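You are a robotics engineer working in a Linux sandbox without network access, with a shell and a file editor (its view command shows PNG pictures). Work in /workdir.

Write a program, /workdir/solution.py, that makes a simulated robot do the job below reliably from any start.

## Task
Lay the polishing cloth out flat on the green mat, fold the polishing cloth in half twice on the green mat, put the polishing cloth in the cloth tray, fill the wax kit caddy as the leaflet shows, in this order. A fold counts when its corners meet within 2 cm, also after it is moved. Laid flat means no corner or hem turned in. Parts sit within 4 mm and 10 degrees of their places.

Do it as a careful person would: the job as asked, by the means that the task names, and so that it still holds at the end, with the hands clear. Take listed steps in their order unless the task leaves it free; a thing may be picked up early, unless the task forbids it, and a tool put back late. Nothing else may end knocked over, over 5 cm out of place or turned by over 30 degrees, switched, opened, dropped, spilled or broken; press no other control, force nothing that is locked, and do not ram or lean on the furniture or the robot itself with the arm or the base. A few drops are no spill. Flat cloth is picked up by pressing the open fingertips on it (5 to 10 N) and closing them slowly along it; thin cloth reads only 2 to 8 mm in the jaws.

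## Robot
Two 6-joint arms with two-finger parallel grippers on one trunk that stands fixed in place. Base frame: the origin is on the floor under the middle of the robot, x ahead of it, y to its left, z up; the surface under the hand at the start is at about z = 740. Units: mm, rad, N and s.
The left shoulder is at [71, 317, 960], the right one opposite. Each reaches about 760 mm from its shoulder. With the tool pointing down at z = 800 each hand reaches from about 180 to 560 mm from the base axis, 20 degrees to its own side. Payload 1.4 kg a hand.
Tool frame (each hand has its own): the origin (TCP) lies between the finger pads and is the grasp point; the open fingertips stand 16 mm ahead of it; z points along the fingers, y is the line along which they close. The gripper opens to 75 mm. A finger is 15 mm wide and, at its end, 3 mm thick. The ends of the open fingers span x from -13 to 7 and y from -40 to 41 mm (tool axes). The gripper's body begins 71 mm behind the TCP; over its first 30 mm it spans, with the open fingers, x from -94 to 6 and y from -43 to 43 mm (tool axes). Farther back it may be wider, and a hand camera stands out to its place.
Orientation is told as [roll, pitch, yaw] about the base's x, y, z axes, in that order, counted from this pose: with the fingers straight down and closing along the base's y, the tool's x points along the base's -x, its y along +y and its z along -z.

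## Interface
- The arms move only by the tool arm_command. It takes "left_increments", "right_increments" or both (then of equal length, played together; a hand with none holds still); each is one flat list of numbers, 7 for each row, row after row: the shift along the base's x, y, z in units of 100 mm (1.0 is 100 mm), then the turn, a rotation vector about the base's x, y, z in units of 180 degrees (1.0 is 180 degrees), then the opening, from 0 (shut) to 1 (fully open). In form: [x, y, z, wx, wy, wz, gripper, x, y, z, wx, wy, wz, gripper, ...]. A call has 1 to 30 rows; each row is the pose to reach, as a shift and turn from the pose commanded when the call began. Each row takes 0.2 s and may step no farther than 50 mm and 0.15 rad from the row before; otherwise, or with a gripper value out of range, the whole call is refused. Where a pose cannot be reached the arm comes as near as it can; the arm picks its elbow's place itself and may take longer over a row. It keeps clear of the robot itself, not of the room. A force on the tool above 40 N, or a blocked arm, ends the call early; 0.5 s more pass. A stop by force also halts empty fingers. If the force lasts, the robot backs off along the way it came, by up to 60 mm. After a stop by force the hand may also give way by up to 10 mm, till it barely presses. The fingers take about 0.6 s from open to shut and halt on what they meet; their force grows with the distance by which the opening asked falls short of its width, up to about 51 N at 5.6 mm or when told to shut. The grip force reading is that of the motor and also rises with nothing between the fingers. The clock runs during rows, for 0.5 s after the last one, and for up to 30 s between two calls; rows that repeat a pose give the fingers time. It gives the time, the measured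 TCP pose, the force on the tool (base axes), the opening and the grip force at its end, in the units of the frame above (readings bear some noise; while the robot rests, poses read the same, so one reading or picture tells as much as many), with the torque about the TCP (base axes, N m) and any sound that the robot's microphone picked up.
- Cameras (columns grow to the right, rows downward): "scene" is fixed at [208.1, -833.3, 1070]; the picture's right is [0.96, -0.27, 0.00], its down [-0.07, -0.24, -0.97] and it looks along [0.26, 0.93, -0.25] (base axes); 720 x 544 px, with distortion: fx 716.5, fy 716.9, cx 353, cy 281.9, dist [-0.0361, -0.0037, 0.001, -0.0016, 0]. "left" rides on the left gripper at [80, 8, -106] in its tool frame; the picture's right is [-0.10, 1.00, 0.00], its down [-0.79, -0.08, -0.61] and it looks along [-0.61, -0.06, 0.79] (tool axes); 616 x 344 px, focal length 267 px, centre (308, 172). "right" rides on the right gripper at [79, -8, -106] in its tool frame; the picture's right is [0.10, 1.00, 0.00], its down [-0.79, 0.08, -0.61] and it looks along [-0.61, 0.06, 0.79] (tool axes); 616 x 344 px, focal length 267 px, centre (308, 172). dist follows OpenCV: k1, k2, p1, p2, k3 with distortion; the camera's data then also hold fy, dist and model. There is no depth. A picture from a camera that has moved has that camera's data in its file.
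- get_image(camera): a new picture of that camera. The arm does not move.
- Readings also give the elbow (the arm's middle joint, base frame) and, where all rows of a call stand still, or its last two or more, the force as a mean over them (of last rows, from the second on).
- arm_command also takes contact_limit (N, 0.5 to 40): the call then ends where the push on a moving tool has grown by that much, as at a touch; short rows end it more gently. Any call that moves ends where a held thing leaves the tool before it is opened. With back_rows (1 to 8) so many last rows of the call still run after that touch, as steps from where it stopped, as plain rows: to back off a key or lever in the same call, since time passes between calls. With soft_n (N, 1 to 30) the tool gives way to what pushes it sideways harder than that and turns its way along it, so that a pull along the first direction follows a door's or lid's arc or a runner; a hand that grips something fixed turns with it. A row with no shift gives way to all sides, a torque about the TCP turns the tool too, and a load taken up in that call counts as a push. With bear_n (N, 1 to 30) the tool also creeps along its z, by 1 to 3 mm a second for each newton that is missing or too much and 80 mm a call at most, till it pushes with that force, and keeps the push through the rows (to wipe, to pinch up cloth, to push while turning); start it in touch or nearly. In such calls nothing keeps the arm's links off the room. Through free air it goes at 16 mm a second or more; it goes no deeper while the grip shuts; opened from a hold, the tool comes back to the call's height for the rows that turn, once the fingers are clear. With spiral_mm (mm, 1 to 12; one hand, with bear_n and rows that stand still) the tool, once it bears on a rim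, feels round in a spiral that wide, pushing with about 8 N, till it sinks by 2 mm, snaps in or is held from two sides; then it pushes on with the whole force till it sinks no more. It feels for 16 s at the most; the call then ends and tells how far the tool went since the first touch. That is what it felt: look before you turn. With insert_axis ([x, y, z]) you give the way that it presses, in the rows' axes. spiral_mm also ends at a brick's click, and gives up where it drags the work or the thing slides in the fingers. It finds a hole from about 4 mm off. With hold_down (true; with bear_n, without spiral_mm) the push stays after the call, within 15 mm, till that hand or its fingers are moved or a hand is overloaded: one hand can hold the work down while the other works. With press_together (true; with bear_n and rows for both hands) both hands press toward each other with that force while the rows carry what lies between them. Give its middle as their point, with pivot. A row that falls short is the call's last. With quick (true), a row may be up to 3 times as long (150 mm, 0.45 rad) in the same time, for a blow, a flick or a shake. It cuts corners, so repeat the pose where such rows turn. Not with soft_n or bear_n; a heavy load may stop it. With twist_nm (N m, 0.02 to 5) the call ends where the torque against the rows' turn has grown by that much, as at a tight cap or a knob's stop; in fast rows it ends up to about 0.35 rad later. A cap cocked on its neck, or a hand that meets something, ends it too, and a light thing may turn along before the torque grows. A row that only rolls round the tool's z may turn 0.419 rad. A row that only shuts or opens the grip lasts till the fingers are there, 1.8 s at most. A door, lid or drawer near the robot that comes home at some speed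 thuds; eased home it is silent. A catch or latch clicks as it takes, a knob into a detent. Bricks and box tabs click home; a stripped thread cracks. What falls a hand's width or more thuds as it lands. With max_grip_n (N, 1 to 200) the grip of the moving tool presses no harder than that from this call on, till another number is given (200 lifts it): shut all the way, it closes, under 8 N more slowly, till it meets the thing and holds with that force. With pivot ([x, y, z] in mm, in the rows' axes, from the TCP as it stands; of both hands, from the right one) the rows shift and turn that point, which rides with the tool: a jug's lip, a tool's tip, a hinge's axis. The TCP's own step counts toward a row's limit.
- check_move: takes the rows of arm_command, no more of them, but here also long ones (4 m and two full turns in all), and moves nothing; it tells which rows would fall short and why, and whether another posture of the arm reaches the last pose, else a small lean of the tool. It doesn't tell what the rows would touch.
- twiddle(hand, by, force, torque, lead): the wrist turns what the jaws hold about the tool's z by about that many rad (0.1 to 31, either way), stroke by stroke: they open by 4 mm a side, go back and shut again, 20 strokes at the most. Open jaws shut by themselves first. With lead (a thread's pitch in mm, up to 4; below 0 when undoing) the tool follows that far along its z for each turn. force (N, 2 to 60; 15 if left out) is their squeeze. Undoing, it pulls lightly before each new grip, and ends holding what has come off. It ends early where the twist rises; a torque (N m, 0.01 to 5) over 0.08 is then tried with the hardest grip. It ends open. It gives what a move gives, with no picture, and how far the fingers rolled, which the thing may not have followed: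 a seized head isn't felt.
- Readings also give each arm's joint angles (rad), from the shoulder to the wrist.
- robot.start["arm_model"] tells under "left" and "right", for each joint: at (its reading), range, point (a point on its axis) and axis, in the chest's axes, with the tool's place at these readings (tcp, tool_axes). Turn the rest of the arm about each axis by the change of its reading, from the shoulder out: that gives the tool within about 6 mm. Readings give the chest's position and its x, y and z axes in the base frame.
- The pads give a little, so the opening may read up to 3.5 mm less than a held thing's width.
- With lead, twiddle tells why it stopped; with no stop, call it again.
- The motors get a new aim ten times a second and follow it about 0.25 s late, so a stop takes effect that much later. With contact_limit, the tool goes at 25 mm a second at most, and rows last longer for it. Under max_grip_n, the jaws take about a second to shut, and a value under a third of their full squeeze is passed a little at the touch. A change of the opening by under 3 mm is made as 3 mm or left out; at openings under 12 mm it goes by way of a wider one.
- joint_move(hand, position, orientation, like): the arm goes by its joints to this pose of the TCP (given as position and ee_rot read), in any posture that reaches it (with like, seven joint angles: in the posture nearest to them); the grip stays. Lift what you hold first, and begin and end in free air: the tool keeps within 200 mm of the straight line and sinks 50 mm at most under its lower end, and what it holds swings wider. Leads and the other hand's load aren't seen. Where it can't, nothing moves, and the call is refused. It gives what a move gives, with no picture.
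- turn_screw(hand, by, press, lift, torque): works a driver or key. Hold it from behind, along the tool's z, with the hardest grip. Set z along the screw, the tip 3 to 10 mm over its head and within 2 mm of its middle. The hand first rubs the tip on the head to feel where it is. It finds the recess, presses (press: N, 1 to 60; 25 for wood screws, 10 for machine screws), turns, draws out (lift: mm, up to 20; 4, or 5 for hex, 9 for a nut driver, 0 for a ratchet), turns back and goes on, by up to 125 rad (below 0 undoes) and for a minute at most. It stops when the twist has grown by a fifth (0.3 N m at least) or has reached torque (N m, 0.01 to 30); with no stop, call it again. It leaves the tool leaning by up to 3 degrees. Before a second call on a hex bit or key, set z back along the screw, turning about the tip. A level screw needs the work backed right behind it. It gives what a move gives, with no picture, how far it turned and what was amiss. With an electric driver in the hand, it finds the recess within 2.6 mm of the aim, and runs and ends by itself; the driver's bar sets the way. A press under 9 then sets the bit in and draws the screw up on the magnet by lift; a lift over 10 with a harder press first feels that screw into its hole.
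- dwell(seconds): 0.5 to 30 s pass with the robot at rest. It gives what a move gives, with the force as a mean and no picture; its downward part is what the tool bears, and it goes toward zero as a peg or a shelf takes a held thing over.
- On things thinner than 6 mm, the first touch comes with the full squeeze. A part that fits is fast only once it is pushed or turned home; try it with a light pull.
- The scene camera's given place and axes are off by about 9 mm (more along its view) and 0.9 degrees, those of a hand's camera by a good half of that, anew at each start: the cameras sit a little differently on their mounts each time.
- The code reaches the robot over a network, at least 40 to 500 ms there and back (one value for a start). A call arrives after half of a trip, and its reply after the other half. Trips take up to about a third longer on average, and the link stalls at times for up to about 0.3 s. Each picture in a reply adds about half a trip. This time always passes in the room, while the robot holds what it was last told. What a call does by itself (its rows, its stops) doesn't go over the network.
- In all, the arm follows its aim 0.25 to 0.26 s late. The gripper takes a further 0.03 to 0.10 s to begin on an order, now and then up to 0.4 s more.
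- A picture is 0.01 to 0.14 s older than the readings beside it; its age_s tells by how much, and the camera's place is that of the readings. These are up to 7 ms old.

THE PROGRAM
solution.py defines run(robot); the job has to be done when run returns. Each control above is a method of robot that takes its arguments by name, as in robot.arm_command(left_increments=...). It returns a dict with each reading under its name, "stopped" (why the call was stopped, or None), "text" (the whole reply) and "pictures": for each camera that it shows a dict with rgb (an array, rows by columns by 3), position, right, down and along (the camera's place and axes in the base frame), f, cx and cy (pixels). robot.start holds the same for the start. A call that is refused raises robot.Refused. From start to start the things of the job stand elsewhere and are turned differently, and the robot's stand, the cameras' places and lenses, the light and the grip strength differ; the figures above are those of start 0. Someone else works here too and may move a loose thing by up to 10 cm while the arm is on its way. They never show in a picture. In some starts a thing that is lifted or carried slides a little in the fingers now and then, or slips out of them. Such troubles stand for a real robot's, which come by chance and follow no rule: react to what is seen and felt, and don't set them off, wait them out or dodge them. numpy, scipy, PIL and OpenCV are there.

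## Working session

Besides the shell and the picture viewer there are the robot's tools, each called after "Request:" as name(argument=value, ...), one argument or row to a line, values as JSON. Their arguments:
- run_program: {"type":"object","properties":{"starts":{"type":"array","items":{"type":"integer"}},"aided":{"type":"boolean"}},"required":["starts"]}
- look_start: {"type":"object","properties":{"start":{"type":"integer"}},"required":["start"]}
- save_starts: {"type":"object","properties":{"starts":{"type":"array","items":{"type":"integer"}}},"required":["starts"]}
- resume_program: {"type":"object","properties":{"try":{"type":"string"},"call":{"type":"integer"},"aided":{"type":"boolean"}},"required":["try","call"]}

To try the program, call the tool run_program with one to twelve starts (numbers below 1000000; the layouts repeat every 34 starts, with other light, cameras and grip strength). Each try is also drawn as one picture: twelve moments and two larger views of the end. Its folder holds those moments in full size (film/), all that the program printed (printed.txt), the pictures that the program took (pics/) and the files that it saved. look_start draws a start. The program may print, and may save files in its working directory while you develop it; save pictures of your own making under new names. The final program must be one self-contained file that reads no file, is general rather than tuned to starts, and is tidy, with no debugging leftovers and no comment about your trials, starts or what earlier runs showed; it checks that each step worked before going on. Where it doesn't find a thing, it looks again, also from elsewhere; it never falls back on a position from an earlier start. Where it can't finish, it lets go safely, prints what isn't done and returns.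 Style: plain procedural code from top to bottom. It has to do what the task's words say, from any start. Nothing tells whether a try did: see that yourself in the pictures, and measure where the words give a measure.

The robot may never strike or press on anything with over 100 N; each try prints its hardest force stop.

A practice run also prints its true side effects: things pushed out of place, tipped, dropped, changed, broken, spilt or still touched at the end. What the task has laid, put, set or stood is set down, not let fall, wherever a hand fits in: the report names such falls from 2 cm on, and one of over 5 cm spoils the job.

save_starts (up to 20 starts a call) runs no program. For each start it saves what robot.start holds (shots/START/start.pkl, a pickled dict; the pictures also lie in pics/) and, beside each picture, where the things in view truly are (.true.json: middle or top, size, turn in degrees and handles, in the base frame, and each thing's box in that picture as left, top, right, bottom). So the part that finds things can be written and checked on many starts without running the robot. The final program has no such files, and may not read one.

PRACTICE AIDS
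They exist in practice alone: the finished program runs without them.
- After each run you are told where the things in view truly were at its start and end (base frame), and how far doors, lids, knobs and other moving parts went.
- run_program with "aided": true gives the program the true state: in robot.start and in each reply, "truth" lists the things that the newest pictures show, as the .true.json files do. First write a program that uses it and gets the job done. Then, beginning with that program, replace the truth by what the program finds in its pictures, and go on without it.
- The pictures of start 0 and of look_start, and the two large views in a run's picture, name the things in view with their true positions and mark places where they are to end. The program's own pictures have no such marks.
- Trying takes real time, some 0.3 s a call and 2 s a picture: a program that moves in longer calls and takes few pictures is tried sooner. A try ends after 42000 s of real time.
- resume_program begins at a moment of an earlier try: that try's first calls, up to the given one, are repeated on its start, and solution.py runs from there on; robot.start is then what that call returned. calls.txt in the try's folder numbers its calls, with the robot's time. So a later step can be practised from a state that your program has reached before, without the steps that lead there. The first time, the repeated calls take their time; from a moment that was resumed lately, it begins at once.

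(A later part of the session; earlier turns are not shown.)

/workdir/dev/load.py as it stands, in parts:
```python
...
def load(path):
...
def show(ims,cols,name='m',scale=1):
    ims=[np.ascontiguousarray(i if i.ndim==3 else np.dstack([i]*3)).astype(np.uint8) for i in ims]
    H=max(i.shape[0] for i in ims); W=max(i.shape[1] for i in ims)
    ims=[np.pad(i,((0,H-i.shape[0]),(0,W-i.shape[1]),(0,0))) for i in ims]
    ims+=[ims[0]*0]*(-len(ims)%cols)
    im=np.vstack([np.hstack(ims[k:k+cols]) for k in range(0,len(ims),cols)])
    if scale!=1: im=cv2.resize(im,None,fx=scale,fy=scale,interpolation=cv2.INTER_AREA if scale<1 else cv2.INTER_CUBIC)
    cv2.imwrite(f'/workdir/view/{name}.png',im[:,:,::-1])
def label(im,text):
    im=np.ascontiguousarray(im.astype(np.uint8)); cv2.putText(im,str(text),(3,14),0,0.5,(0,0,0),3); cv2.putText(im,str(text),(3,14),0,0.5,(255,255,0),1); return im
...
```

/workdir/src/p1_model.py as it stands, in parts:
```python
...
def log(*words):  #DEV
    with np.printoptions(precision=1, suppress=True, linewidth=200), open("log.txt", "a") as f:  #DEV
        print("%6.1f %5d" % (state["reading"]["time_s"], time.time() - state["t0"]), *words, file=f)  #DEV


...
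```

Request:
run_program(
  starts=[0,1,3,4,9,10,22,26],
  aided=true,
)

```text
start 0: the program crashed; ended at 155 s after 105 calls; force stops 0; side effects: wx brush is still touched; picture: runs/031_start0/film.png
truly, at the start (base frame, mm): polishing cloth middle [389.0, 99.0, 767.0], its own corners [[392.0, 162.0, 744.0], [471.0, 117.0, 750.0], [313.0, 26.0, 744.0], [366.0, 171.0, 752.0]], 24% lying open; green mat top [440.0, 100.0, 743.0], turned -90.0 degrees; tray top [440.0, -255.0, 744.0], turned -90.0 degrees; wax kit caddy middle [607.0, 544.0, 755.0], turned 47.0 degrees; polish bottle middle [419.0, 408.0, 797.0], turned 140.0 degrees; glass rinse bottle middle [284.0, 472.0, 795.0], turned 106.0 degrees; tire gel bottle middle [330.0, 388.0, 790.0], turned 35.0 degrees; detailing brush middle [695.0, 348.0, 806.0], turned -95.0 degrees; car wax tin middle [353.0, 685.0, 763.0], turned -129.0 degrees; buffing pad middle [408.0, 509.0, 767.0], turned -121.0 degrees; waxing pad middle [514.0, 367.0, 767.0], turned -111.0 degrees; cloth tray middle [440.0, -255.0, 754.0], turned -90.0 degrees
truly, at the end (base frame, mm): polishing cloth middle [389.0, 99.0, 767.0], its own corners [[392.0, 162.0, 744.0], [471.0, 117.0, 750.0], [313.0, 26.0, 744.0], [366.0, 171.0, 752.0]], 24% lying open; green mat top [440.0, 100.0, 743.0], turned -90.0 degrees; tray top [440.0, -255.0, 744.0], turned -90.0 degrees; wax kit caddy middle [607.0, 544.0, 755.0], turned 47.0 degrees; polish bottle middle [529.0, 504.0, 805.0], turned 139.0 degrees; glass rinse bottle middle [573.0, 548.0, 803.0], turned 97.0 degrees; tire gel bottle middle [330.0, 388.0, 790.0], turned 35.0 degrees; detailing brush middle [647.0, 630.0, 866.0], turned -83.0 degrees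; car wax tin middle [353.0, 685.0, 763.0], turned -129.0 degrees; buffing pad middle [408.0, 509.0, 767.0], turned -121.0 degrees; waxing pad middle [514.0, 367.0, 767.0], turned -111.0 degrees; drying block middle [692.0, 348.0, 755.0], turned -95.0 degrees; cloth tray middle [440.0, -255.0, 754.0], turned -90.0 degrees
Traceback (most recent call last):
  File "solution.py", line 2551, in run
    fill_caddy()
    ~~~~~~~~~~^^
  File "solution.py", line 2486, in fill_caddy
    if held is not None and seat_part(name, *held):
                            ~~~~~~~~~^^^^^^^^^^^^^
  File "solution.py", line 2439, in seat_part
    if not register_on_caddy(view) and not trusted:
           ~~~~~~~~~~~~~~~~~^^^^^^
  File "solution.py", line 2187, in register_on_caddy
    points, pixels, normals, _ = caddy_edges(view, reach)
                                 ~~~~~~~~~~~^^^^^^^^^^^^^
  File "solution.py", line 2175, in caddy_edges
    shade = np.log(sample(view["soft"], pixels[:, None] + steps[:, None] * normals[:, None]).sum(-1))
                   ~~~~~~^^^^^^^^^^^^^^^^^^^^^^^^^^^^^^^^^^^^^^^^^^^^^^^^^^^^^^^^^^^^^^^^^^^
  File "solution.py", line 675, in sample
    values = cv2.remap(image, padded, None, cv2.INTER_LINEAR, borderMode=cv2.BORDER_REPLICATE)
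cv2.error: OpenCV(4.12.0) /io/opencv/modules/imgproc/src/imgwarp.cpp:1703: error: (-215:Assertion failed) !_map1.empty() in function 'remap'

start 1: the program ran to its end; ended at 270 s after 138 calls; force stops 0; side effects: wx tire is still touched; picture: runs/031_start1/film.png
truly, at the start (base frame, mm): polishing cloth middle [450.0, -166.0, 762.0], its own corners [[504.0, -107.0, 744.0], [541.0, -196.0, 750.0], [363.0, -160.0, 744.0], [467.0, -101.0, 745.0]], 25% lying open; green mat top [490.0, -200.0, 743.0], turned -90.0 degrees; tray top [490.0, -555.0, 744.0], turned -90.0 degrees; wax kit caddy middle [592.0, 177.0, 755.0], turned -96.0 degrees; polish bottle middle [457.0, 300.0, 797.0], turned -69.0 degrees; glass rinse bottle middle [369.0, 351.0, 795.0], turned 49.0 degrees; tire gel bottle middle [722.0, 157.0, 790.0], turned -87.0 degrees; detailing brush middle [722.0, 75.0, 806.0], turned -99.0 degrees; car wax tin middle [411.0, 77.0, 763.0], turned -35.0 degrees; buffing pad middle [435.0, 218.0, 767.0], turned 82.0 degrees; waxing pad middle [362.0, 187.0, 767.0], turned -89.0 degrees; cloth tray middle [490.0, -555.0, 754.0], turned -90.0 degrees
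truly, at the end (base frame, mm): polishing cloth middle [450.0, -166.0, 762.0], its own corners [[504.0, -107.0, 744.0], [541.0, -196.0, 750.0], [363.0, -160.0, 744.0], [467.0, -101.0, 745.0]], 25% lying open; green mat top [490.0, -200.0, 743.0], turned -90.0 degrees; tray top [490.0, -555.0, 744.0], turned -90.0 degrees; wax kit caddy middle [586.0, 178.0, 755.0], turned -94.0 degrees; polish bottle middle [624.0, 255.0, 805.0], turned -75.0 degrees; glass rinse bottle middle [619.0, 195.0, 803.0], turned 29.0 degrees; tire gel bottle middle [612.0, 136.0, 834.0], turned -127.0 degrees; detailing brush middle [722.0, 75.0, 806.0], turned -99.0 degrees; car wax tin middle [411.0, 77.0, 763.0], turned -35.0 degrees; buffing pad middle [435.0, 218.0, 767.0], turned 82.0 degrees; waxing pad middle [362.0, 187.0, 767.0], turned -89.0 degrees; drying block middle [722.0, 75.0, 755.0], turned -99.0 degrees; leaflet middle [874.0, -118.0, 873.0], turned -88.0 degrees; cloth tray middle [490.0, -555.0, 754.0], turned -90.0 degrees
the tire gel bottle does not go into its hole

start 3: the program crashed; ended at 57 s after 28 calls; force stops 0; side effects: none; picture: runs/031_start3/film.png
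truly, at the start (base frame, mm): polishing cloth middle [461.0, 136.0, 765.0], its own corners [[501.0, 185.0, 744.0], [548.0, 113.0, 752.0], [355.0, 112.0, 744.0], [479.0, 203.0, 761.0]], 25% lying open; green mat top [440.0, 150.0, 743.0], turned -90.0 degrees; tray top [440.0, -205.0, 744.0], turned -90.0 degrees; wax kit caddy middle [543.0, 599.0, 755.0], turned 85.0 degrees; polish bottle middle [718.0, 475.0, 797.0], turned -14.0 degrees; glass rinse bottle middle [418.0, 590.0, 795.0], turned -120.0 degrees; tire gel bottle middle [524.0, 403.0, 790.0], turned 97.0 degrees; detailing brush middle [611.0, 412.0, 806.0], turned -85.0 degrees; car wax tin middle [282.0, 429.0, 763.0], turned -79.0 degrees; buffing pad middle [313.0, 587.0, 767.0], turned 23.0 degrees; waxing pad middle [310.0, 513.0, 767.0], turned -75.0 degrees; cloth tray middle [440.0, -205.0, 754.0], turned -90.0 degrees
truly, at the end (base frame, mm): polishing cloth middle [461.0, 136.0, 765.0], its own corners [[501.0, 185.0, 744.0], [548.0, 113.0, 752.0], [355.0, 112.0, 744.0], [479.0, 203.0, 761.0]], 25% lying open; green mat top [440.0, 150.0, 743.0], turned -90.0 degrees; tray top [440.0, -205.0, 744.0], turned -90.0 degrees; wax kit caddy middle [543.0, 599.0, 755.0], turned 85.0 degrees; polish bottle middle [718.0, 475.0, 797.0], turned -14.0 degrees; glass rinse bottle middle [418.0, 590.0, 795.0], turned -120.0 degrees; tire gel bottle middle [524.0, 403.0, 790.0], turned 97.0 degrees; detailing brush middle [611.0, 412.0, 806.0], turned -85.0 degrees; car wax tin middle [282.0, 429.0, 763.0], turned -79.0 degrees; buffing pad middle [313.0, 587.0, 767.0], turned 23.0 degrees; waxing pad middle [310.0, 513.0, 767.0], turned -75.0 degrees; cloth tray middle [440.0, -205.0, 754.0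], turned -90.0 degrees
Traceback (most recent call last):
  File "solution.py", line 2548, in run
    survey_room(views)
    ~~~~~~~~~~~^^^^^^^
  File "solution.py", line 2261, in survey_room
    missing = survey_kit(KIT, True, from_local("mat", (65, 380)), np.array([240, 260]))
  File "solution.py", line 2244, in survey_kit
    missing = [name for name in missing if not (find_caddy(views[-5:]) if name == "caddy" else find_part(views[-5:], name))]
                                                ~~~~~~~~~~^^^^^^^^^^^^
  File "solution.py", line 2222, in find_caddy
    tried.append((len(caddy_edges(view, 3)[0]), yaw, view))
                      ~~~~~~~~~~~^^^^^^^^^
  File "solution.py", line 2175, in caddy_edges
    shade = np.log(sample(view["soft"], pixels[:, None] + steps[:, None] * normals[:, None]).sum(-1))
                   ~~~~~~^^^^^^^^^^^^^^^^^^^^^^^^^^^^^^^^^^^^^^^^^^^^^^^^^^^^^^^^^^^^^^^^^^^
  File "solution.py", line 675, in sample
    values = cv2.remap(image, padded, None, cv2.INTER_LINEAR, borderMode=cv2.BORDER_REPLICATE)
cv2.error: OpenCV(4.12.0) /io/opencv/modules/imgproc/src/imgwarp.cpp:1703: error: (-215:Assertion failed) !_map1.empty() in function 'remap'

start 4: the program ran to its end; ended at 414 s after 246 calls; force stops 0; side effects: wx pad firm is still touched; picture: runs/031_start4/film.png
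truly, at the start (base frame, mm): polishing cloth middle [337.0, -153.0, 762.0], its own corners [[360.0, -83.0, 744.0], [425.0, -150.0, 751.0], [248.0, -175.0, 744.0], [312.0, -76.0, 744.0]], 24% lying open; green mat top [390.0, -100.0, 743.0], turned -90.0 degrees; tray top [390.0, -455.0, 744.0], turned -90.0 degrees; wax kit caddy middle [534.0, 318.0, 755.0], turned 103.0 degrees; polish bottle middle [380.0, 207.0, 797.0], turned 167.0 degrees; glass rinse bottle middle [318.0, 456.0, 795.0], turned 12.0 degrees; tire gel bottle middle [479.0, 145.0, 790.0], turned 3.0 degrees; detailing brush middle [617.0, 118.0, 806.0], turned -89.0 degrees; car wax tin middle [289.0, 181.0, 763.0], turned -95.0 degrees; buffing pad middle [256.0, 255.0, 767.0], turned 77.0 degrees; waxing pad middle [261.0, 346.0, 767.0], turned -127.0 degrees; drying block middle [617.0, 118.0, 755.0], turned -89.0 degrees; cloth tray middle [390.0, -455.0, 754.0], turned -90.0 degrees
truly, at the end (base frame, mm): polishing cloth middle [337.0, -153.0, 762.0], its own corners [[360.0, -83.0, 744.0], [425.0, -150.0, 751.0], [248.0, -175.0, 744.0], [312.0, -76.0, 744.0]], 24% lying open; green mat top [390.0, -100.0, 743.0], turned -90.0 degrees; tray top [390.0, -455.0, 744.0], turned -90.0 degrees; wax kit caddy middle [532.0, 317.0, 755.0], turned 102.0 degrees; polish bottle middle [501.0, 231.0, 808.0], turned 180.0 degrees; glass rinse bottle middle [505.0, 291.0, 803.0], turned -20.0 degrees; tire gel bottle middle [492.0, 350.0, 798.0], turned 30.0 degrees; detailing brush middle [480.0, 386.0, 778.0], turned -84.0 degrees; car wax tin middle [575.0, 247.0, 782.0], turned -58.0 degrees; buffing pad middle [256.0, 255.0, 767.0], turned 77.0 degrees; waxing pad middle [535.0, 425.0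, 836.0], turned 118.0 degrees; drying block middle [616.0, 118.0, 755.0], turned -89.0 degrees; cloth tray middle [390.0, -455.0, 754.0], turned -90.0 degrees
the waxing pad does not go into its hole

start 9: the program crashed; ended at 211 s after 120 calls; force stops 0; side effects: wx tire is still touched; picture: runs/031_start9/film.png
truly, at the start (base frame, mm): polishing cloth middle [438.0, 32.0, 762.0], its own corners [[487.0, 84.0, 744.0], [531.0, 5.0, 750.0], [352.0, 22.0, 744.0], [467.0, 112.0, 745.0]], 28% lying open; green mat top [440.0, 0.0, 743.0], turned -90.0 degrees; tray top [440.0, -355.0, 744.0], turned -90.0 degrees; wax kit caddy middle [600.0, 385.0, 755.0], turned 9.0 degrees; polish bottle middle [639.0, 75.0, 797.0], turned -17.0 degrees; glass rinse bottle middle [409.0, 434.0, 795.0], turned -153.0 degrees; tire gel bottle middle [395.0, 374.0, 790.0], turned -83.0 degrees; detailing brush middle [589.0, 256.0, 806.0], turned -91.0 degrees; car wax tin middle [407.0, 282.0, 763.0], turned -174.0 degrees; buffing pad middle [359.0, 531.0, 767.0], turned -110.0 degrees; waxing pad middle [321.0, 321.0, 767.0], turned 113.0 degrees; drying block middle [589.0, 256.0, 755.0], turned -91.0 degrees; cloth tray middle [440.0, -355.0, 754.0], turned -90.0 degrees
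truly, at the end (base frame, mm): polishing cloth middle [438.0, 32.0, 762.0], its own corners [[487.0, 84.0, 744.0], [531.0, 5.0, 750.0], [352.0, 22.0, 744.0], [467.0, 112.0, 745.0]], 28% lying open; tray top [440.0, -355.0, 744.0], turned -90.0 degrees; wax kit caddy middle [599.0, 384.0, 755.0], turned 10.0 degrees; polish bottle middle [333.0, 499.0, 760.0], turned -30.0 degrees; glass rinse bottle middle [559.0, 406.0, 805.0], turned -158.0 degrees; tire gel bottle middle [626.0, 429.0, 848.0], turned -164.0 degrees; detailing brush middle [589.0, 256.0, 806.0], turned -91.0 degrees; car wax tin middle [407.0, 282.0, 763.0], turned -174.0 degrees; buffing pad middle [320.0, 562.0, 767.0], turned -130.0 degrees; waxing pad middle [321.0, 321.0, 767.0], turned 113.0 degrees; drying block middle [589.0, 256.0, 755.0], turned -91.0 degrees; cloth tray middle [440.0, -355.0, 754.0], turned -90.0 degrees
Traceback (most recent call last):
  File "solution.py", line 2551, in run
    fill_caddy()
    ~~~~~~~~~~^^
  File "solution.py", line 2486, in fill_caddy
    if held is not None and seat_part(name, *held):
                            ~~~~~~~~~^^^^^^^^^^^^^
  File "solution.py", line 2439, in seat_part
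    if not register_on_caddy(view) and not trusted:
           ~~~~~~~~~~~~~~~~~^^^^^^
  File "solution.py", line 2187, in register_on_caddy
    points, pixels, normals, _ = caddy_edges(view, reach)
                                 ~~~~~~~~~~~^^^^^^^^^^^^^
  File "solution.py", line 2175, in caddy_edges
    shade = np.log(sample(view["soft"], pixels[:, None] + steps[:, None] * normals[:, None]).sum(-1))
                   ~~~~~~^^^^^^^^^^^^^^^^^^^^^^^^^^^^^^^^^^^^^^^^^^^^^^^^^^^^^^^^^^^^^^^^^^^
  File "solution.py", line 675, in sample
    values = cv2.remap(image, padded, None, cv2.INTER_LINEAR, borderMode=cv2.BORDER_REPLICATE)
cv2.error: OpenCV(4.12.0) /io/opencv/modules/imgproc/src/imgwarp.cpp:1703: error: (-215:Assertion failed) !_map1.empty() in function 'remap'

start 10: the program crashed; ended at 201 s after 121 calls; force stops 0; side effects: wx brush is still touched; picture: runs/031_start10/film.png
truly, at the start (base frame, mm): polishing cloth middle [424.0, 66.0, 761.0], its own corners [[438.0, 130.0, 744.0], [518.0, 84.0, 748.0], [351.0, 14.0, 744.0], [393.0, 153.0, 744.0]], 28% lying open; tray top [440.0, -305.0, 744.0], turned -90.0 degrees; wax kit caddy middle [633.0, 466.0, 755.0], turned -18.0 degrees; polish bottle middle [436.0, 462.0, 797.0], turned 162.0 degrees; glass rinse bottle middle [303.0, 419.0, 795.0], turned -113.0 degrees; tire gel bottle middle [434.0, 331.0, 790.0], turned -18.0 degrees; detailing brush middle [603.0, 314.0, 806.0], turned -85.0 degrees; car wax tin middle [279.0, 341.0, 763.0], turned -95.0 degrees; buffing pad middle [344.0, 617.0, 767.0], turned -103.0 degrees; waxing pad middle [333.0, 511.0, 767.0], turned -42.0 degrees; cloth tray middle [440.0, -305.0, 754.0], turned -90.0 degrees; drying block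 middle [603.0, 314.0, 755.0], turned -85.0 degrees
truly, at the end (base frame, mm): polishing cloth middle [424.0, 66.0, 761.0], its own corners [[438.0, 130.0, 744.0], [518.0, 84.0, 748.0], [351.0, 14.0, 744.0], [393.0, 153.0, 744.0]], 28% lying open; tray top [440.0, -305.0, 744.0], turned -90.0 degrees; wax kit caddy middle [630.0, 465.0, 755.0], turned -17.0 degrees; polish bottle middle [560.0, 514.0, 805.0], turned 179.0 degrees; glass rinse bottle middle [622.0, 500.0, 803.0], turned -150.0 degrees; tire gel bottle middle [676.0, 482.0, 798.0], turned -14.0 degrees; detailing brush middle [728.0, 466.0, 880.0], turned -77.0 degrees; car wax tin middle [279.0, 341.0, 763.0], turned -95.0 degrees; buffing pad middle [344.0, 617.0, 767.0], turned -103.0 degrees; waxing pad middle [333.0, 511.0, 767.0], turned -42.0 degrees; drying block middle [601.0, 314.0, 755.0], turned -85.0 degrees; cloth tray middle [440.0, -305.0, 754.0], turned -90.0 degrees
Traceback (most recent call last):
  File "solution.py", line 2551, in run
    fill_caddy()
    ~~~~~~~~~~^^
  File "solution.py", line 2486, in fill_caddy
    if held is not None and seat_part(name, *held):
                            ~~~~~~~~~^^^^^^^^^^^^^
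  File "solution.py", line 2439, in seat_part
    if not register_on_caddy(view) and not trusted:
           ~~~~~~~~~~~~~~~~~^^^^^^
  File "solution.py", line 2187, in register_on_caddy
    points, pixels, normals, _ = caddy_edges(view, reach)
                                 ~~~~~~~~~~~^^^^^^^^^^^^^
  File "solution.py", line 2175, in caddy_edges
    shade = np.log(sample(view["soft"], pixels[:, None] + steps[:, None] * normals[:, None]).sum(-1))
                   ~~~~~~^^^^^^^^^^^^^^^^^^^^^^^^^^^^^^^^^^^^^^^^^^^^^^^^^^^^^^^^^^^^^^^^^^^
  File "solution.py", line 675, in sample
    values = cv2.remap(image, padded, None, cv2.INTER_LINEAR, borderMode=cv2.BORDER_REPLICATE)
cv2.error: OpenCV(4.12.0) /io/opencv/modules/imgproc/src/imgwarp.cpp:1703: error: (-215:Assertion failed) !_map1.empty() in function 'remap'

start 22: the program crashed; ended at 86 s after 52 calls; force stops 0; side effects: wx polish is still touched; picture: runs/031_start22/film.png
truly, at the start (base frame, mm): polishing cloth middle [421.0, 269.0, 761.0], its own corners [[453.0, 328.0, 744.0], [526.0, 259.0, 755.0], [322.0, 226.0, 744.0], [386.0, 346.0, 744.0]], 25% lying open; green mat top [440.0, 250.0, 743.0], turned -90.0 degrees; tray top [440.0, -105.0, 744.0], turned -90.0 degrees; wax kit caddy middle [523.0, 600.0, 755.0], turned -84.0 degrees; polish bottle middle [328.0, 576.0, 797.0], turned 75.0 degrees; glass rinse bottle middle [366.0, 686.0, 795.0], turned -177.0 degrees; tire gel bottle middle [395.0, 537.0, 790.0], turned 39.0 degrees; detailing brush middle [674.0, 400.0, 806.0], turned -107.0 degrees; car wax tin middle [450.0, 796.0, 763.0], turned -177.0 degrees; buffing pad middle [294.0, 656.0, 767.0], turned -65.0 degrees; waxing pad middle [328.0, 779.0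, 767.0], turned 32.0 degrees; cloth tray middle [440.0, -105.0, 754.0], turned -90.0 degrees
truly, at the end (base frame, mm): polishing cloth middle [421.0, 269.0, 761.0], its own corners [[453.0, 328.0, 744.0], [526.0, 259.0, 755.0], [322.0, 226.0, 744.0], [386.0, 346.0, 744.0]], 25% lying open; tray top [440.0, -105.0, 744.0], turned -90.0 degrees; wax kit caddy middle [523.0, 600.0, 755.0], turned -84.0 degrees; polish bottle middle [535.0, 673.0, 851.0], turned 73.0 degrees; glass rinse bottle middle [366.0, 686.0, 795.0], turned -177.0 degrees; tire gel bottle middle [395.0, 537.0, 790.0], turned 39.0 degrees; detailing brush middle [674.0, 400.0, 806.0], turned -107.0 degrees; car wax tin middle [450.0, 796.0, 763.0], turned -177.0 degrees; buffing pad middle [294.0, 656.0, 767.0], turned -65.0 degrees; waxing pad middle [328.0, 779.0, 767.0], turned 32.0 degrees; drying block middle [674.0, 400.0, 755.0], turned -107.0 degrees
Traceback (most recent call last):
  File "solution.py", line 2551, in run
    fill_caddy()
    ~~~~~~~~~~^^
  File "solution.py", line 2486, in fill_caddy
    if held is not None and seat_part(name, *held):
                            ~~~~~~~~~^^^^^^^^^^^^^
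  File "solution.py", line 2439, in seat_part
    if not register_on_caddy(view) and not trusted:
           ~~~~~~~~~~~~~~~~~^^^^^^
  File "solution.py", line 2187, in register_on_caddy
    points, pixels, normals, _ = caddy_edges(view, reach)
                                 ~~~~~~~~~~~^^^^^^^^^^^^^
  File "solution.py", line 2175, in caddy_edges
    shade = np.log(sample(view["soft"], pixels[:, None] + steps[:, None] * normals[:, None]).sum(-1))
                   ~~~~~~^^^^^^^^^^^^^^^^^^^^^^^^^^^^^^^^^^^^^^^^^^^^^^^^^^^^^^^^^^^^^^^^^^^
  File "solution.py", line 675, in sample
    values = cv2.remap(image, padded, None, cv2.INTER_LINEAR, borderMode=cv2.BORDER_REPLICATE)
cv2.error: OpenCV(4.12.0) /io/opencv/modules/imgproc/src/imgwarp.cpp:1703: error: (-215:Assertion failed) !_map1.empty() in function 'remap'

start 26: the program crashed; ended at 76 s after 39 calls; force stops 0; side effects: wx polish is still touched; picture: runs/031_start26/film.png
truly, at the start (base frame, mm): polishing cloth middle [388.0, -115.0, 766.0], its own corners [[379.0, -45.0, 744.0], [471.0, -80.0, 745.0], [307.0, -186.0, 744.0], [374.0, -54.0, 745.0]], 25% lying open; tray top [440.0, -405.0, 744.0], turned -90.0 degrees; wax kit caddy middle [644.0, 324.0, 755.0], turned 171.0 degrees; polish bottle middle [457.0, 211.0, 797.0], turned -174.0 degrees; glass rinse bottle middle [318.0, 467.0, 795.0], turned -76.0 degrees; tire gel bottle middle [686.0, 51.0, 790.0], turned 159.0 degrees; detailing brush middle [665.0, 170.0, 806.0], turned -105.0 degrees; car wax tin middle [433.0, 311.0, 763.0], turned 155.0 degrees; buffing pad middle [396.0, 393.0, 767.0], turned 175.0 degrees; waxing pad middle [296.0, 292.0, 767.0], turned 22.0 degrees; cloth tray middle [440.0,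 -405.0, 754.0], turned -90.0 degrees
truly, at the end (base frame, mm): polishing cloth middle [388.0, -115.0, 766.0], its own corners [[379.0, -45.0, 744.0], [471.0, -80.0, 745.0], [307.0, -186.0, 744.0], [374.0, -54.0, 745.0]], 25% lying open; tray top [440.0, -405.0, 744.0], turned -90.0 degrees; wax kit caddy middle [644.0, 324.0, 755.0], turned 171.0 degrees; polish bottle middle [706.0, 283.0, 848.0], turned -163.0 degrees; glass rinse bottle middle [318.0, 467.0, 795.0], turned -76.0 degrees; tire gel bottle middle [686.0, 51.0, 790.0], turned 159.0 degrees; detailing brush middle [665.0, 170.0, 806.0], turned -105.0 degrees; car wax tin middle [433.0, 311.0, 763.0], turned 155.0 degrees; buffing pad middle [396.0, 393.0, 767.0], turned 175.0 degrees; waxing pad middle [296.0, 292.0, 767.0], turned 22.0 degrees; drying block middle [665.0, 170.0, 755.0], turned -105.0 degrees; leaflet middle [836.0, 9.0, 873.0], turned -89.0 degrees; cloth tray middle [440.0, -405.0, 754.0], turned -90.0 degrees
Traceback (most recent call last):
  File "solution.py", line 2551, in run
    fill_caddy()
    ~~~~~~~~~~^^
  File "solution.py", line 2486, in fill_caddy
    if held is not None and seat_part(name, *held):
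                            ~~~~~~~~~^^^^^^^^^^^^^
  File "solution.py", line 2439, in seat_part
    if not register_on_caddy(view) and not trusted:
           ~~~~~~~~~~~~~~~~~^^^^^^
  File "solution.py", line 2187, in register_on_caddy
    points, pixels, normals, _ = caddy_edges(view, reach)
                                 ~~~~~~~~~~~^^^^^^^^^^^^^
  File "solution.py", line 2175, in caddy_edges
    shade = np.log(sample(view["soft"], pixels[:, None] + steps[:, None] * normals[:, None]).sum(-1))
                   ~~~~~~^^^^^^^^^^^^^^^^^^^^^^^^^^^^^^^^^^^^^^^^^^^^^^^^^^^^^^^^^^^^^^^^^^^
  File "solution.py", line 675, in sample
    values = cv2.remap(image, padded, None, cv2.INTER_LINEAR, borderMode=cv2.BORDER_REPLICATE)
cv2.error: OpenCV(4.12.0) /io/opencv/modules/imgproc/src/imgwarp.cpp:1703: error: (-215:Assertion failed) !_map1.empty() in function 'remap'
```

```bash
cd /workdir; grep -hE "MISSING|FOUND|GRIP|SEEN|HELD|BEFORE|DOWN|AFTER|WOBBLE|SEATED|FAILED|GIVEUP|TEXT|caddy share" runs/031_start4/log.txt | cut -c1-170 | head -120
```

```text
  56.9   139     caddy share 0.95
  69.5   163 MISSING []
  69.5   163 FOUND polish bottle [-2.2 -0.5]
  69.5   163 FOUND glass rinse bottle [-3.9  1.9]
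  69.5   163 FOUND detailing brush [-0.1  1.1]
  69.5   163 FOUND car wax tin [-0.4  1.4]
  69.5   163 FOUND tire gel bottle [-0.6  0.6]
  69.5   163 FOUND waxing pad [-1.2  1.6]
  69.5   163 FOUND buffing pad [ 606.6 -598.2]
  69.5   164 GRIP polish bottle cost 0.1 ('tilt', 14, 'clear', 71)
  74.7   173 SEEN polish bottle match 0.75 shift [ 5.6 -2.   0. ]
  82.6   186 GRIPPED polish bottle width 24.4 force 22.3 off [ 1.  -0.8  1.5]
  86.6   195 HELD polish bottle match 0.83 foot shift [4.1 0.2 1.7] along -2.6 turn [-0.5  1.4  0.1]
  86.6   195     caddy share 0.96
  89.2   201 BEFORE polish bottle foot off [-0.9 -1. ] z 778.5
  90.6   204 DOWN polish bottle foot off [ 0.  -2.4] z 767.3
  90.6   204 WOBBLE polish bottle [4 4 4 4 4 4 4 4 4 4 4 4 4 4 4 4]
  95.2   214 AFTER polish bottle foot off [-1.3 -2.4] z 750.5
  95.2   214 BEFORE polish bottle foot off [-1.3 -2.4] z 750.5
  96.8   218 DOWN polish bottle foot off [1.7 0.2] z 746.4
  96.8   218 AFTER polish bottle foot off [1.7 0.2] z 746.4
 101.1   227     caddy share 0.95
 101.1   227 SEATED polish bottle match 0.81 off [-2.3  1.5  1.6]
 101.1   228 GRIP glass rinse bottle cost 0.0 ('tilt', 7, 'clear', 83)
 105.1   235 SEEN glass rinse bottle match 0.79 shift [ 4.4 -1.8  0. ]
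 112.8   248 GRIPPED glass rinse bottle width 23.2 force 22.2 off [0.9 0.8 1.2]
 117.6   261 HELD glass rinse bottle match 0.87 foot shift [-1.5  1.1  3.6] along -3.4 turn [-0.6  0.3  0.1]
 117.6   262     caddy share 0.91
 121.1   271 BEFORE glass rinse bottle foot off [ 0.9 -0. ] z 778.3
 122.5   275 DOWN glass rinse bottle foot off [ 0.1 -0.2] z 760.9
 122.5   275 AFTER glass rinse bottle foot off [ 0.1 -0.2] z 760.9
 122.5   275 BEFORE glass rinse bottle foot off [ 0.1 -0.2] z 760.9
 124.2   280 DOWN glass rinse bottle foot off [-0.8 -1. ] z 744.9
 124.2   280 AFTER glass rinse bottle foot off [-0.8 -1. ] z 744.9
 128.4   291     caddy share 0.93
 128.4   291 SEATED glass rinse bottle match 0.83 off [-3.1 -0.3  6.1]
 128.4   292 GRIP tire gel bottle cost 0.0 ('tilt', 7, 'clear', 50)
 131.4   297 SEEN tire gel bottle match 0.60 shift [ 1.5 -0.3  0. ]
 139.1   311 GRIPPED tire gel bottle width 22.8 force 20.7 off [0.6 0.4 0.9]
 144.7   325 HELD tire gel bottle match 0.91 foot shift [-6.  -2.9  4.3] along -3.6 turn [ 1.5 -4.9 -0.2]
 144.7   325     caddy share 0.93
 148.1   334 BEFORE tire gel bottle foot off [-0.9 -3.4] z 777.7
 149.6   338 DOWN tire gel bottle foot off [ 0.6 -2. ] z 767.2
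 149.6   338 WOBBLE tire gel bottle [4 4 2 1 1 3 4 4 4 4 4 4 4 4 2 1]
 154.1   351 AFTER tire gel bottle foot off [ 1.2 -3.2] z 752.6
 154.1   351 BEFORE tire gel bottle foot off [ 1.2 -3.2] z 752.6
 155.9   356 DOWN tire gel bottle foot off [ 1.2 -3. ] z 746.4
 155.9   356 AFTER tire gel bottle foot off [ 1.2 -3. ] z 746.4
 160.1   365     caddy share 0.92
 160.1   365 SEATED tire gel bottle match 0.72 off [-2.4  1.1  1.8]
 160.1   366 GRIP detailing brush cost 1.9 ('tilt', 35, 'clear', 47)
 163.7   373 SEEN detailing brush match 0.83 shift [-0.8 -0.2  0. ]
 171.7   388 GRIPPED detailing brush width 20.2 force 22.5 off [ 0.6 -0.8  1.1]
 179.2   406 HELD detailing brush match 0.83 foot shift [ 14.1   3.2 -15.9] along 4.9 turn [-1.9  9.1  1.3]
 179.2   406     caddy share 0.77
 182.8   416 BEFORE detailing brush foot off [0.1 2.2] z 773.9
 184.2   421 DOWN detailing brush foot off [  1.1 -10.5] z 769.2
 184.2   421 WOBBLE detailing brush [4 4 4 4 4 4 4 4 4 4 4 4 4 4 4 4]
 188.8   439 AFTER detailing brush foot off [ -2.  -15.2] z 769.5
 191.6   449 HELD detailing brush match 0.78 foot shift [ 7.2 -0.9 -6. ] along -0.7 turn [ 0.3  5.2 -0.6]
 196.3   465 HELD detailing brush match 0.76 foot shift [ 1.4  0.5 -1.7] along 0.1 turn [-0.2  0.4  0.2]
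 196.3   465     caddy share 0.77
 200.4   478 HELD detailing brush match 0.75 foot shift [ 3.1  1.5 -3.6] along -0.1 turn [-0.5  1.6  0.6]
 203.2   486 BEFORE detailing brush foot off [-1.  -3.6] z 777.2
 204.7   492 DOWN detailing brush foot off [-1.4 -9.4] z 765.8
 204.7   492 WOBBLE detailing brush [4 4 4 4 4 4 4 4 4 4 4 4 4 4 4 4]
 209.2   509 AFTER detailing brush foot off [-2.6 -7.9] z 759.8
 209.2   509 BEFORE detailing brush foot off [-2.6 -7.9] z 759.8
 210.7   515 DOWN detailing brush foot off [ -2.3 -11.2] z 746.1
 210.7   516 AFTER detailing brush foot off [ -2.3 -11.2] z 746.1
 215.0   529 SEATED detailing brush match 0.16 off [ -0.9  -1.7 -17. ]
 215.0   530 GRIP car wax tin cost 4.7 ('tilt', 21, 'clear', 38)
 219.6   541 SEEN car wax tin match 0.87 shift [ 3.3 -2.6  0. ]
 226.5   560 GRIPPED car wax tin width 54.7 force 20.6 off [ 0.7 -0.4  0. ]
 233.3   584 HELD car wax tin match 0.62 foot shift [-7.6  3.4  7.4] along -4.2 turn [-1.  -3.7  0.4]
 237.5   598 HELD car wax tin match 0.76 foot shift [ 5.3 -2.2 -4.9] along 3.2 turn [ 0.2 -0.1 -0.1]
 237.5   598     caddy share 0.56
 239.5   605 HELD car wax tin match 0.75 foot shift [ 3.8 -3.  -2.2] along 1.0 turn [ 0.5  1.6 -0.2]
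 239.5   605     caddy share 0.50
 245.0   625 HELD car wax tin match 0.94 foot shift [ 4.  -3.1 -3.1] along 1.8 turn [ 0.8  1.4 -0.3]
 245.0   625     caddy share 0.70
 249.7   643 HELD car wax tin match 0.27 foot shift [-6.   0.9  5.9] along -3.9 turn [-1.5 -4.5  0.6]
 249.7   643 HELD car wax tin match 0.36 foot shift [-13.3   1.1   8.8] along -4.5 turn [ -2.4 -20.9   1.2]
 249.7   643     caddy share 0.72
 253.7   653 BEFORE car wax tin foot off [0.7 4.1] z 769.4
 255.2   658 DOWN car wax tin foot off [0.6 0.9] z 764.0
 255.2   658 AFTER car wax tin foot off [0.6 0.9] z 764.0
 255.2   658 BEFORE car wax tin foot off [0.6 0.9] z 764.0
 256.7   663 DOWN car wax tin foot off [-0.9 -9.9] z 757.3
 256.7   663 WOBBLE car wax tin [4 4 4 4 4 4 4 4 4 4 4 4 4 4 4 4]
 261.2   679 AFTER car wax tin foot off [ -0.9 -17.1] z 749.9
 264.0   688 HELD car wax tin match 0.77 foot shift [10.8 -2.3 -2.1] along -1.1 turn [ 1.6 12.8 -0.8]
 267.5   697 BEFORE car wax tin foot off [-3.2 -7.6] z 781.9
 269.0   702 DOWN car wax tin foot off [-1.6 -3.7] z 761.8
 269.0   702 AFTER car wax tin foot off [-1.6 -3.7] z 761.8
 269.0   702 BEFORE car wax tin foot off [-1.6 -3.7] z 761.8
 270.5   708 DOWN car wax tin foot off [ -4.8 -14.6] z 753.1
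 270.5   708 WOBBLE car wax tin [4 4 4 4 4 4 4 4 4 4 3 2 4 4 4 4]
 275.1   725 AFTER car wax tin foot off [ -2.2 -18.3] z 749.4
 278.1   735 HELD car wax tin match 0.73 foot shift [-3.5  2.  -3.6] along 4.9 turn [-0.9 -0.1  0.5]
 281.8   745 BEFORE car wax tin foot off [0.5 0.9] z 779.2
 283.3   749 DOWN car wax tin foot off [-1.7 -4.5] z 768.5
 283.3   749 WOBBLE car wax tin [4 4 4 4 4 4 1 1 1 2 4 4 4 4 4 4]
 287.8   763 AFTER car wax tin foot off [-1.6 -7.7] z 761.2
 287.8   763 BEFORE car wax tin foot off [-1.6 -7.7] z 761.2
 288.9   767 DOWN car wax tin foot off [-2.  -8.9] z 760.6
 288.9   767 WOBBLE car wax tin [4 4 4 4 4 4 3 4 4 4 4 4 4 4 4 4]
 293.4   787 AFTER car wax tin foot off [ -0.8 -11.2] z 759.3
 297.4   803 SEATED car wax tin match 0.66 off [-2.3 -3.1 10.3]
 297.4   803 GRIP buffing pad cost inf None
 297.4   803 FAILED buffing pad None 64.6
 297.4   841 GRIP waxing pad cost 0.5 ('tilt', 14, 'clear', 34)
 310.5   855 SEEN waxing pad match 0.83 shift [ 2.5 -1.1  0. ]
 318.3   879 GRIPPED waxing pad width 16.6 force 20.4 off [2.4 1.  0.6]
 324.8   911 HELD waxing pad match 0.54 foot shift [-5.8  1.9  8.7] along -7.1 turn [-2.2 -3.4  0.5]
 324.8   911 HELD waxing pad match 0.68 foot shift [-7.8  1.1 23.7] along -21.2 turn [-0.9  3.4  0.2]
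 324.8   911     caddy share 0.67
 328.2   927 BEFORE waxing pad foot off [1.3 1.9] z 775.9
 330.2   939 DOWN waxing pad foot off [-1.  -1.4] z 766.9
 330.2   939 WOBBLE waxing pad [4 4 4 4 4 4 4 4 3 1 1 2 4 4 4 4]
```

```bash
cd /workdir; for s in 0 1 9 10; do echo "== $s"; grep -hE "MISSING|GRIP|SEEN|HELD|DOWN|AFTER|SEATED|FAILED|GIVEUP|TEXT|caddy share" runs/031_start$s/log.txt | cut -c1-7,14-150 | sed 's/ bottle//; s/foot //g' | awk '!(/AFTER/ && prev ~ /DOWN/ && $NF==pz) {print} {prev=$0; pz=$NF}' | head -42; done; grep -h "part \|FOUND" runs/031_start{0,4}/log.txt | cut -c1-150 | grep -i "gel\|buff" | head -12
```

```text
== 0
  48.3     caddy share 0.83
  64.0 MISSING []
  64.0 GRIP polish cost 0.4 ('tilt', 21, 'clear', 80)
  68.7 SEEN polish match 0.83 shift [4.  1.3 0. ]
  75.8 GRIPPED polish width 23.6 force 23.7 off [ 0.4 -0.8  0.3]
  79.4 HELD polish match 0.83 shift [-0.2 -1.4  0.5] along -0.4 turn [ 0.4 -0.1 -0.2]
  79.4     caddy share 0.99
  83.9 DOWN polish off [-2.   3.2] z 756.6
  85.3 DOWN polish off [-2.1  1.5] z 747.3
  89.7 AFTER polish off [ 2.7 -1.6] z 748.6
  93.4     caddy share 0.93
  93.4 SEATED polish match 0.84 off [-1.5 -1.3  4.5]
  93.4 GRIP glass rinse cost 1.9 ('tilt', 35, 'clear', 44)
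  97.2 SEEN glass rinse match 0.90 shift [6.7 5.5 0. ]
  97.2 GRIP glass rinse cost 1.8 ('tilt', 35, 'clear', 33)
  99.6 SEEN glass rinse match 0.91 shift [-0.3 -2.1  0. ]
 106.5 GRIPPED glass rinse width 22.6 force 24.6 off [-3.2  0.   0.3]
 112.2 HELD glass rinse match 0.91 shift [ 3.5  1.3 -3.4] along 0.7 turn [-1.1  2.7  0.8]
 112.2     caddy share 1.00
 116.6 DOWN glass rinse off [-1.4 -1.5] z 759.0
 118.0 DOWN glass rinse off [ 3.2 -1. ] z 748.0
 122.5 AFTER glass rinse off [ 9.1 -2.6] z 748.9
 126.8     caddy share 0.93
 126.8 SEATED glass rinse match 0.80 off [ 0.5 -1.7  6.5]
 126.8 GRIP tire gel cost inf None
 126.8 FAILED tire gel None 32.8
 134.7 GRIP detailing brush cost 5.8 ('tilt', 56, 'clear', 36)
 143.2 SEEN detailing brush match 0.85 shift [-4.5 -0.2  0. ]
 149.7 GRIPPED detailing brush width 21.6 force 24.8 off [-0.7  0.   0.3]
 154.6 HELD detailing brush match 0.82 shift [10.7  0.9 -5.6] along -5.8 turn [ 0.2  5.2 -0.2]
== 1
  53.9     caddy share 0.91
  74.5 MISSING []
  74.5 GRIP polish cost 1.8 ('tilt', 35, 'clear', 53)
  80.0 SEEN polish match 0.67 shift [ 4.9 -1.1  0. ]
  89.0 GRIPPED polish width 24.4 force 21.9 off [-1.4  0.1  0.5]
  94.2 HELD polish match 0.68 shift [-2.  -1.3  2.2] along -0.6 turn [ 0.7  0.7 -0.5]
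  94.2     caddy share 0.84
 100.6 DOWN polish off [-0.2  6.8] z 769.3
 105.3 AFTER polish off [-2.3 -2.5] z 748.7
 107.0 DOWN polish off [-2.2  3.7] z 747.4
 111.8 AFTER polish off [-1.4  4.6] z 748.9
 117.0     caddy share 0.81
 117.0 SEATED polish match 0.72 off [ 2.3 -0.1  3.2]
 117.0 GRIP glass rinse cost 1.8 ('tilt', 35, 'clear', 85)
 121.4 SEEN glass rinse match 0.91 shift [4.9 1.8 0. ]
 129.6 GRIPPED glass rinse width 24.1 force 22.0 off [-1.   0.6 -0. ]
 136.1 HELD glass rinse match 0.95 shift [ 2.3 -0.7 -1.4] along -0.2 turn [ 0.   1.6 -0. ]
 136.1     caddy share 0.88
 142.4 DOWN glass rinse off [0.5 6.9] z 769.3
 147.2 AFTER glass rinse off [-1.3 -4. ] z 749.4
 148.9 DOWN glass rinse off [0.7 9. ] z 749.2
 153.6 AFTER glass rinse off [0.4 9. ] z 748.9
 158.6 SEATED glass rinse match 0.91 off [-1.3  1.1  5.9]
 158.6 GRIP tire gel cost 5.9 ('tilt', 56, 'clear', 14)
 161.3 SEEN tire gel match 0.91 shift [ 7.1 -2.4  0. ]
 161.3 GRIP tire gel cost 6.9 ('tilt', 56, 'clear', 25)
 163.7 SEEN tire gel match 0.87 shift [0.8 2.  0. ]
 173.0 GRIPPED tire gel width 23.3 force 21.5 off [1.9 2.  0.5]
 177.6 HELD tire gel match 0.92 shift [-2.7 -1.  -1.2] along 2.9 turn [-0.1 -0.   0.2]
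 183.2 HELD tire gel match 0.91 shift [ 4.1 -0.1 -4.4] along -0.9 turn [ 0.2  0.8 -0.3]
 183.2     caddy share 0.84
 187.6 HELD tire gel match 0.91 shift [-0.2  0.3  0.2] along 0.0 turn [-0.1 -0.2  0.2]
 193.8 DOWN tire gel off [-0.   8.1] z 773.8
 198.5 AFTER tire gel off [-2.   0.7] z 753.0
 200.7 DOWN tire gel off [0.6 7.2] z 750.9
 208.8 HELD tire gel match 0.92 shift [ 0.   0.  -0.1] along 0.0 turn [-0.2 -0.5  0.3]
 215.0 DOWN tire gel off [-2.4  1. ] z 757.8
 216.7 DOWN tire gel off [0.5 8.5] z 749.9
 221.4 AFTER tire gel off [ 1.9 15.1] z 751.6
 224.7 HELD tire gel match 0.93 shift [ 5.3  1.5 -7.2] along -0.2 turn [-0.9  2.9  1.2]
 230.8 DOWN tire gel off [ 1.3 -1.6] z 761.6
 232.6 DOWN tire gel off [1.8 3.1] z 750.7
== 9
  51.9     caddy share 0.98
  51.9 MISSING []
  51.9 GRIP polish cost 2.9 ('tilt', 42, 'clear', 48)
  58.0 SEEN polish match 0.73 shift [0.9 0.4 0. ]
  66.0 GRIPPED polish width 24.0 force 27.2 off [-2.7 -0.7 -0.9]
  73.8 HELD polish match 0.72 shift [1.9 1.1 2.2] along -2.9 turn [-0.1  1.7  0.1]
  73.8     caddy share 0.90
  79.3 DOWN polish off [1.1 2.7] z 764.4
  80.9 DOWN polish off [25.8  6.2] z 761.8
  85.4 AFTER polish off [30.8  4.9] z 762.3
  88.4 HELD polish match 0.69 shift [-9.8  3.1  0.9] along 6.2 turn [-1.  -2.7  1. ]
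  88.4     caddy share 0.74
  94.0 DOWN polish off [9.4 3.8] z 769.7
  98.5 AFTER polish off [-13.   -2.6] z 745.3
 100.1 DOWN polish off [-8.  -1.7] z 735.3
 105.0     caddy share 0.89
 105.0 SEATED polish match 0.38 off [  0.3  -2.6 -19.5]
 105.0 GRIP glass rinse cost 0.4 ('tilt', 21, 'clear', 23)
 108.5 SEEN glass rinse match 0.85 shift [2.8 0.9 0. ]
 116.6 GRIPPED glass rinse width 23.5 force 24.1 off [-1.6  1.4  0.7]
 122.8 HELD glass rinse match 0.89 shift [-0.   0.1  2.3] along -2.1 turn [-0.5  0.5  0.2]
 122.8     caddy share 0.76
 128.2 DOWN glass rinse off [7.3 1.3] z 766.7
 132.8 AFTER glass rinse off [ 6.7 -1.6] z 752.9
 134.3 DOWN glass rinse off [ 6.  -1.1] z 746.2
 138.9     caddy share 0.81
 138.9 SEATED glass rinse match 0.85 off [ 1.1 -1.7  4.4]
 138.9 GRIP tire gel cost 1.8 ('tilt', 35, 'clear', 54)
 142.6 SEEN tire gel match 0.83 shift [ 1.1 -3.3  0. ]
 148.9 GRIPPED tire gel width 23.5 force 22.8 off [ 0.7 -0.6  0.3]
 155.5 HELD tire gel match 0.83 shift [2.5 0.3 1.3] along -2.5 turn [-0.2  0.5  0.1]
 155.5     caddy share 0.90
 160.8 DOWN tire gel off [ 9.8 -1.6] z 766.4
 165.3 AFTER tire gel off [12.6 -3.2] z 767.5
 167.9 HELD tire gel match 0.85 shift [ 6.9  0.5 -4.3] along -0.5 turn [-0.7  5.4  0.5]
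 167.9     caddy share 0.89
 173.5 DOWN tire gel off [ 2.6 -1.7] z 765.8
 178.1 AFTER tire gel off [13.  -1.5] z 765.6
 179.6 DOWN tire gel off [24.4 -2.4] z 763.0
 184.2 AFTER tire gel off [26.6 -0.5] z 762.4
 187.4 HELD tire gel match 0.85 shift [ 11.6  -3.  -16.8] along 5.3 turn [ 0.9 10.9 -1.1]
 187.4     caddy share 0.77
== 10
  54.1     caddy share 0.84
  54.1 MISSING []
  54.1 GRIP polish cost 1.1 ('tilt', 28, 'clear', 42)
  59.6 SEEN polish match 0.84 shift [8.5 3.8 0. ]
  59.6 GRIP polish cost 1.1 ('tilt', 28, 'clear', 42)
  62.1 SEEN polish match 0.87 shift [-1.2 -0.4  0. ]
  69.7 GRIPPED polish width 24.6 force 23.0 off [-0.8  1.3  0.3]
  73.8 HELD polish match 0.81 shift [ 0.3 -0.3  3.9] along -3.6 turn [ 0.5  1.9 -0.2]
  73.8     caddy share 0.95
  78.9 DOWN polish off [-0.1  1.8] z 766.4
  83.5 AFTER polish off [8.  4.2] z 768.4
  85.9 HELD polish match 0.82 shift [12.7 -1.4 -6.2] along -1.0 turn [ 0.2  6.4 -0. ]
  85.9     caddy share 0.95
  91.2 DOWN polish off [-2.8 -0.6] z 764.9
  92.7 DOWN polish off [12.6 12.9] z 764.1
  97.2 AFTER polish off [8.6 3.4] z 745.1
 101.5     caddy share 0.95
 101.5 SEATED polish match 0.77 off [ 0.8 -1.9 -0.1]
 101.5 GRIP glass rinse cost 3.1 ('tilt', 42, 'clear', 59)
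 105.5 SEEN glass rinse match 0.81 shift [6.1 4.8 0. ]
 105.5 GRIP glass rinse cost 3.0 ('tilt', 42, 'clear', 47)
 108.2 SEEN glass rinse match 0.81 shift [-0.2 -1.7  0. ]
 115.0 GRIPPED glass rinse width 25.9 force 21.6 off [-0.8 -0.1  0.9]
 121.3 HELD glass rinse match 0.84 shift [ 0.8 -0.1  0.4] along -0.9 turn [ 0.2  1.6 -0.2]
 121.3     caddy share 1.00
 126.6 DOWN glass rinse off [-5.1 -4.7] z 756.6
 128.1 DOWN glass rinse off [ 0.9 -0.9] z 748.5
 132.6 AFTER glass rinse off [7.7 3.9] z 748.9
 136.7     caddy share 1.00
 136.7 SEATED glass rinse match 0.82 off [ 1.5 -0.5  5.7]
 136.7 GRIP tire gel cost 5.5 ('tilt', 49, 'clear', 40)
 140.6 SEEN tire gel match 0.91 shift [11.  -1.3  0. ]
 140.6 GRIP tire gel cost 5.5 ('tilt', 49, 'clear', 40)
 143.1 SEEN tire gel match 0.92 shift [ 0.3 -0.1  0. ]
 151.0 GRIPPED tire gel width 23.0 force 22.5 off [ 0.3 -0.7  0.5]
 156.5 HELD tire gel match 0.88 shift [ 2.1  0.5 -3.8] along 0.9 turn [-0.3  1.5  0.4]
 162.6 HELD tire gel match 0.92 shift [-0.4  3.  -0.4] along 0.5 turn [-1.  -0.7  1.2]
 162.6     caddy share 0.66
 168.2 HELD tire gel match 0.82 shift [ 0.3  0.1 -0.4] along -0.0 turn [-0.4 -0.3  0.5]
 173.5 DOWN tire gel off [-2.6 -3.4] z 755.9
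 175.0 DOWN tire gel off [ 2.8 -0.2] z 748.2
 179.5 AFTER tire gel off [7.5 1.2] z 748.9
  48.3   119    part tire gel bottle [(0.42, [-112.0, 288.0]), (0.04, [64.0, 739.0]), (-0.52, [202.0, 669.0])]
  48.3   120    part buffing pad [(0.55, [-33.0, 410.0]), (0.46, [-231.0, 208.0]), (0.28, [56.0, 727.0])]
  48.3   125    part tire gel bottle [(0.36, [-111.0, 287.0]), (0.08, [62.0, 741.0]), (-0.56, [202.0, 669.0])]
  52.3   129    part tire gel bottle [(0.29, [-110.0, 287.0]), (-0.68, [241.0, 699.0]), (-0.9, [183.0, 730.0])]
  54.6   135    part tire gel bottle [(0.27, [-110.0, 287.0]), (-0.1, [117.0, 742.0]), (-0.45, [-91.0, 555.0])]
  58.0   142    part tire gel bottle [(0.2, [-110.0, 287.0]), (-0.29, [119.0, 741.0]), (-0.5, [-91.0, 554.0])]
  64.0   152    part tire gel bottle [(0.26, [-112.0, 288.0]), (0.0, [397.0, 755.0]), (-1.35, [287.0, 698.0])]
  64.0   154    part tire gel bottle [(0.47, [196.0, 714.0]), (0.4, [-112.0, 288.0]), (-0.67, [171.0, 697.0])]
  64.0   154 FOUND buffing pad [-2.   0.7]
  64.0   154 FOUND tire gel bottle [307.8 424.8]
 131.1   305    part tire gel bottle [(0.31, [138.0, 729.0]), (0.15, [141.0, 724.0]), (0.0, [186.0, 738.0])]
 132.7   308    part tire gel bottle [(0.32, [95.0, 734.0]), (-0.32, [186.0, 732.0]), (-0.97, [299.0, 787.0])]
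```

```bash
cd /workdir/dev; cat > v15.py <<'E'
# pictures taken at GRIPPED / HELD / SEEN moments
from load import *
import sys,re
run,tags=sys.argv[1],sys.argv[2].split(',')
d=pickle.load(open(f'/workdir/runs/{run}/views.pkl','rb')); V={v['number']:v for v in d['views']}
n=0; ims=[]; seen=set()
for line in open(f'/workdir/runs/{run}/log.txt'):
    m=re.search(r'picture (\d+)',line)
    if m: n=int(m.group(1))
    w=line.split()
    if len(w)>3 and w[2] in tags and n not in seen and (len(sys.argv)<4 or re.search(sys.argv[3],line)):
        seen.add(n); ims.append(label(V[n]['rgb'][:270,140:500],f"{n} {w[0]} {w[2]} {w[3]}"))
show(ims[:20],5,scale=0.9)
E
python3 v15.py 031_start4 GRIPPED,HELD
```

```text
(no output)
```

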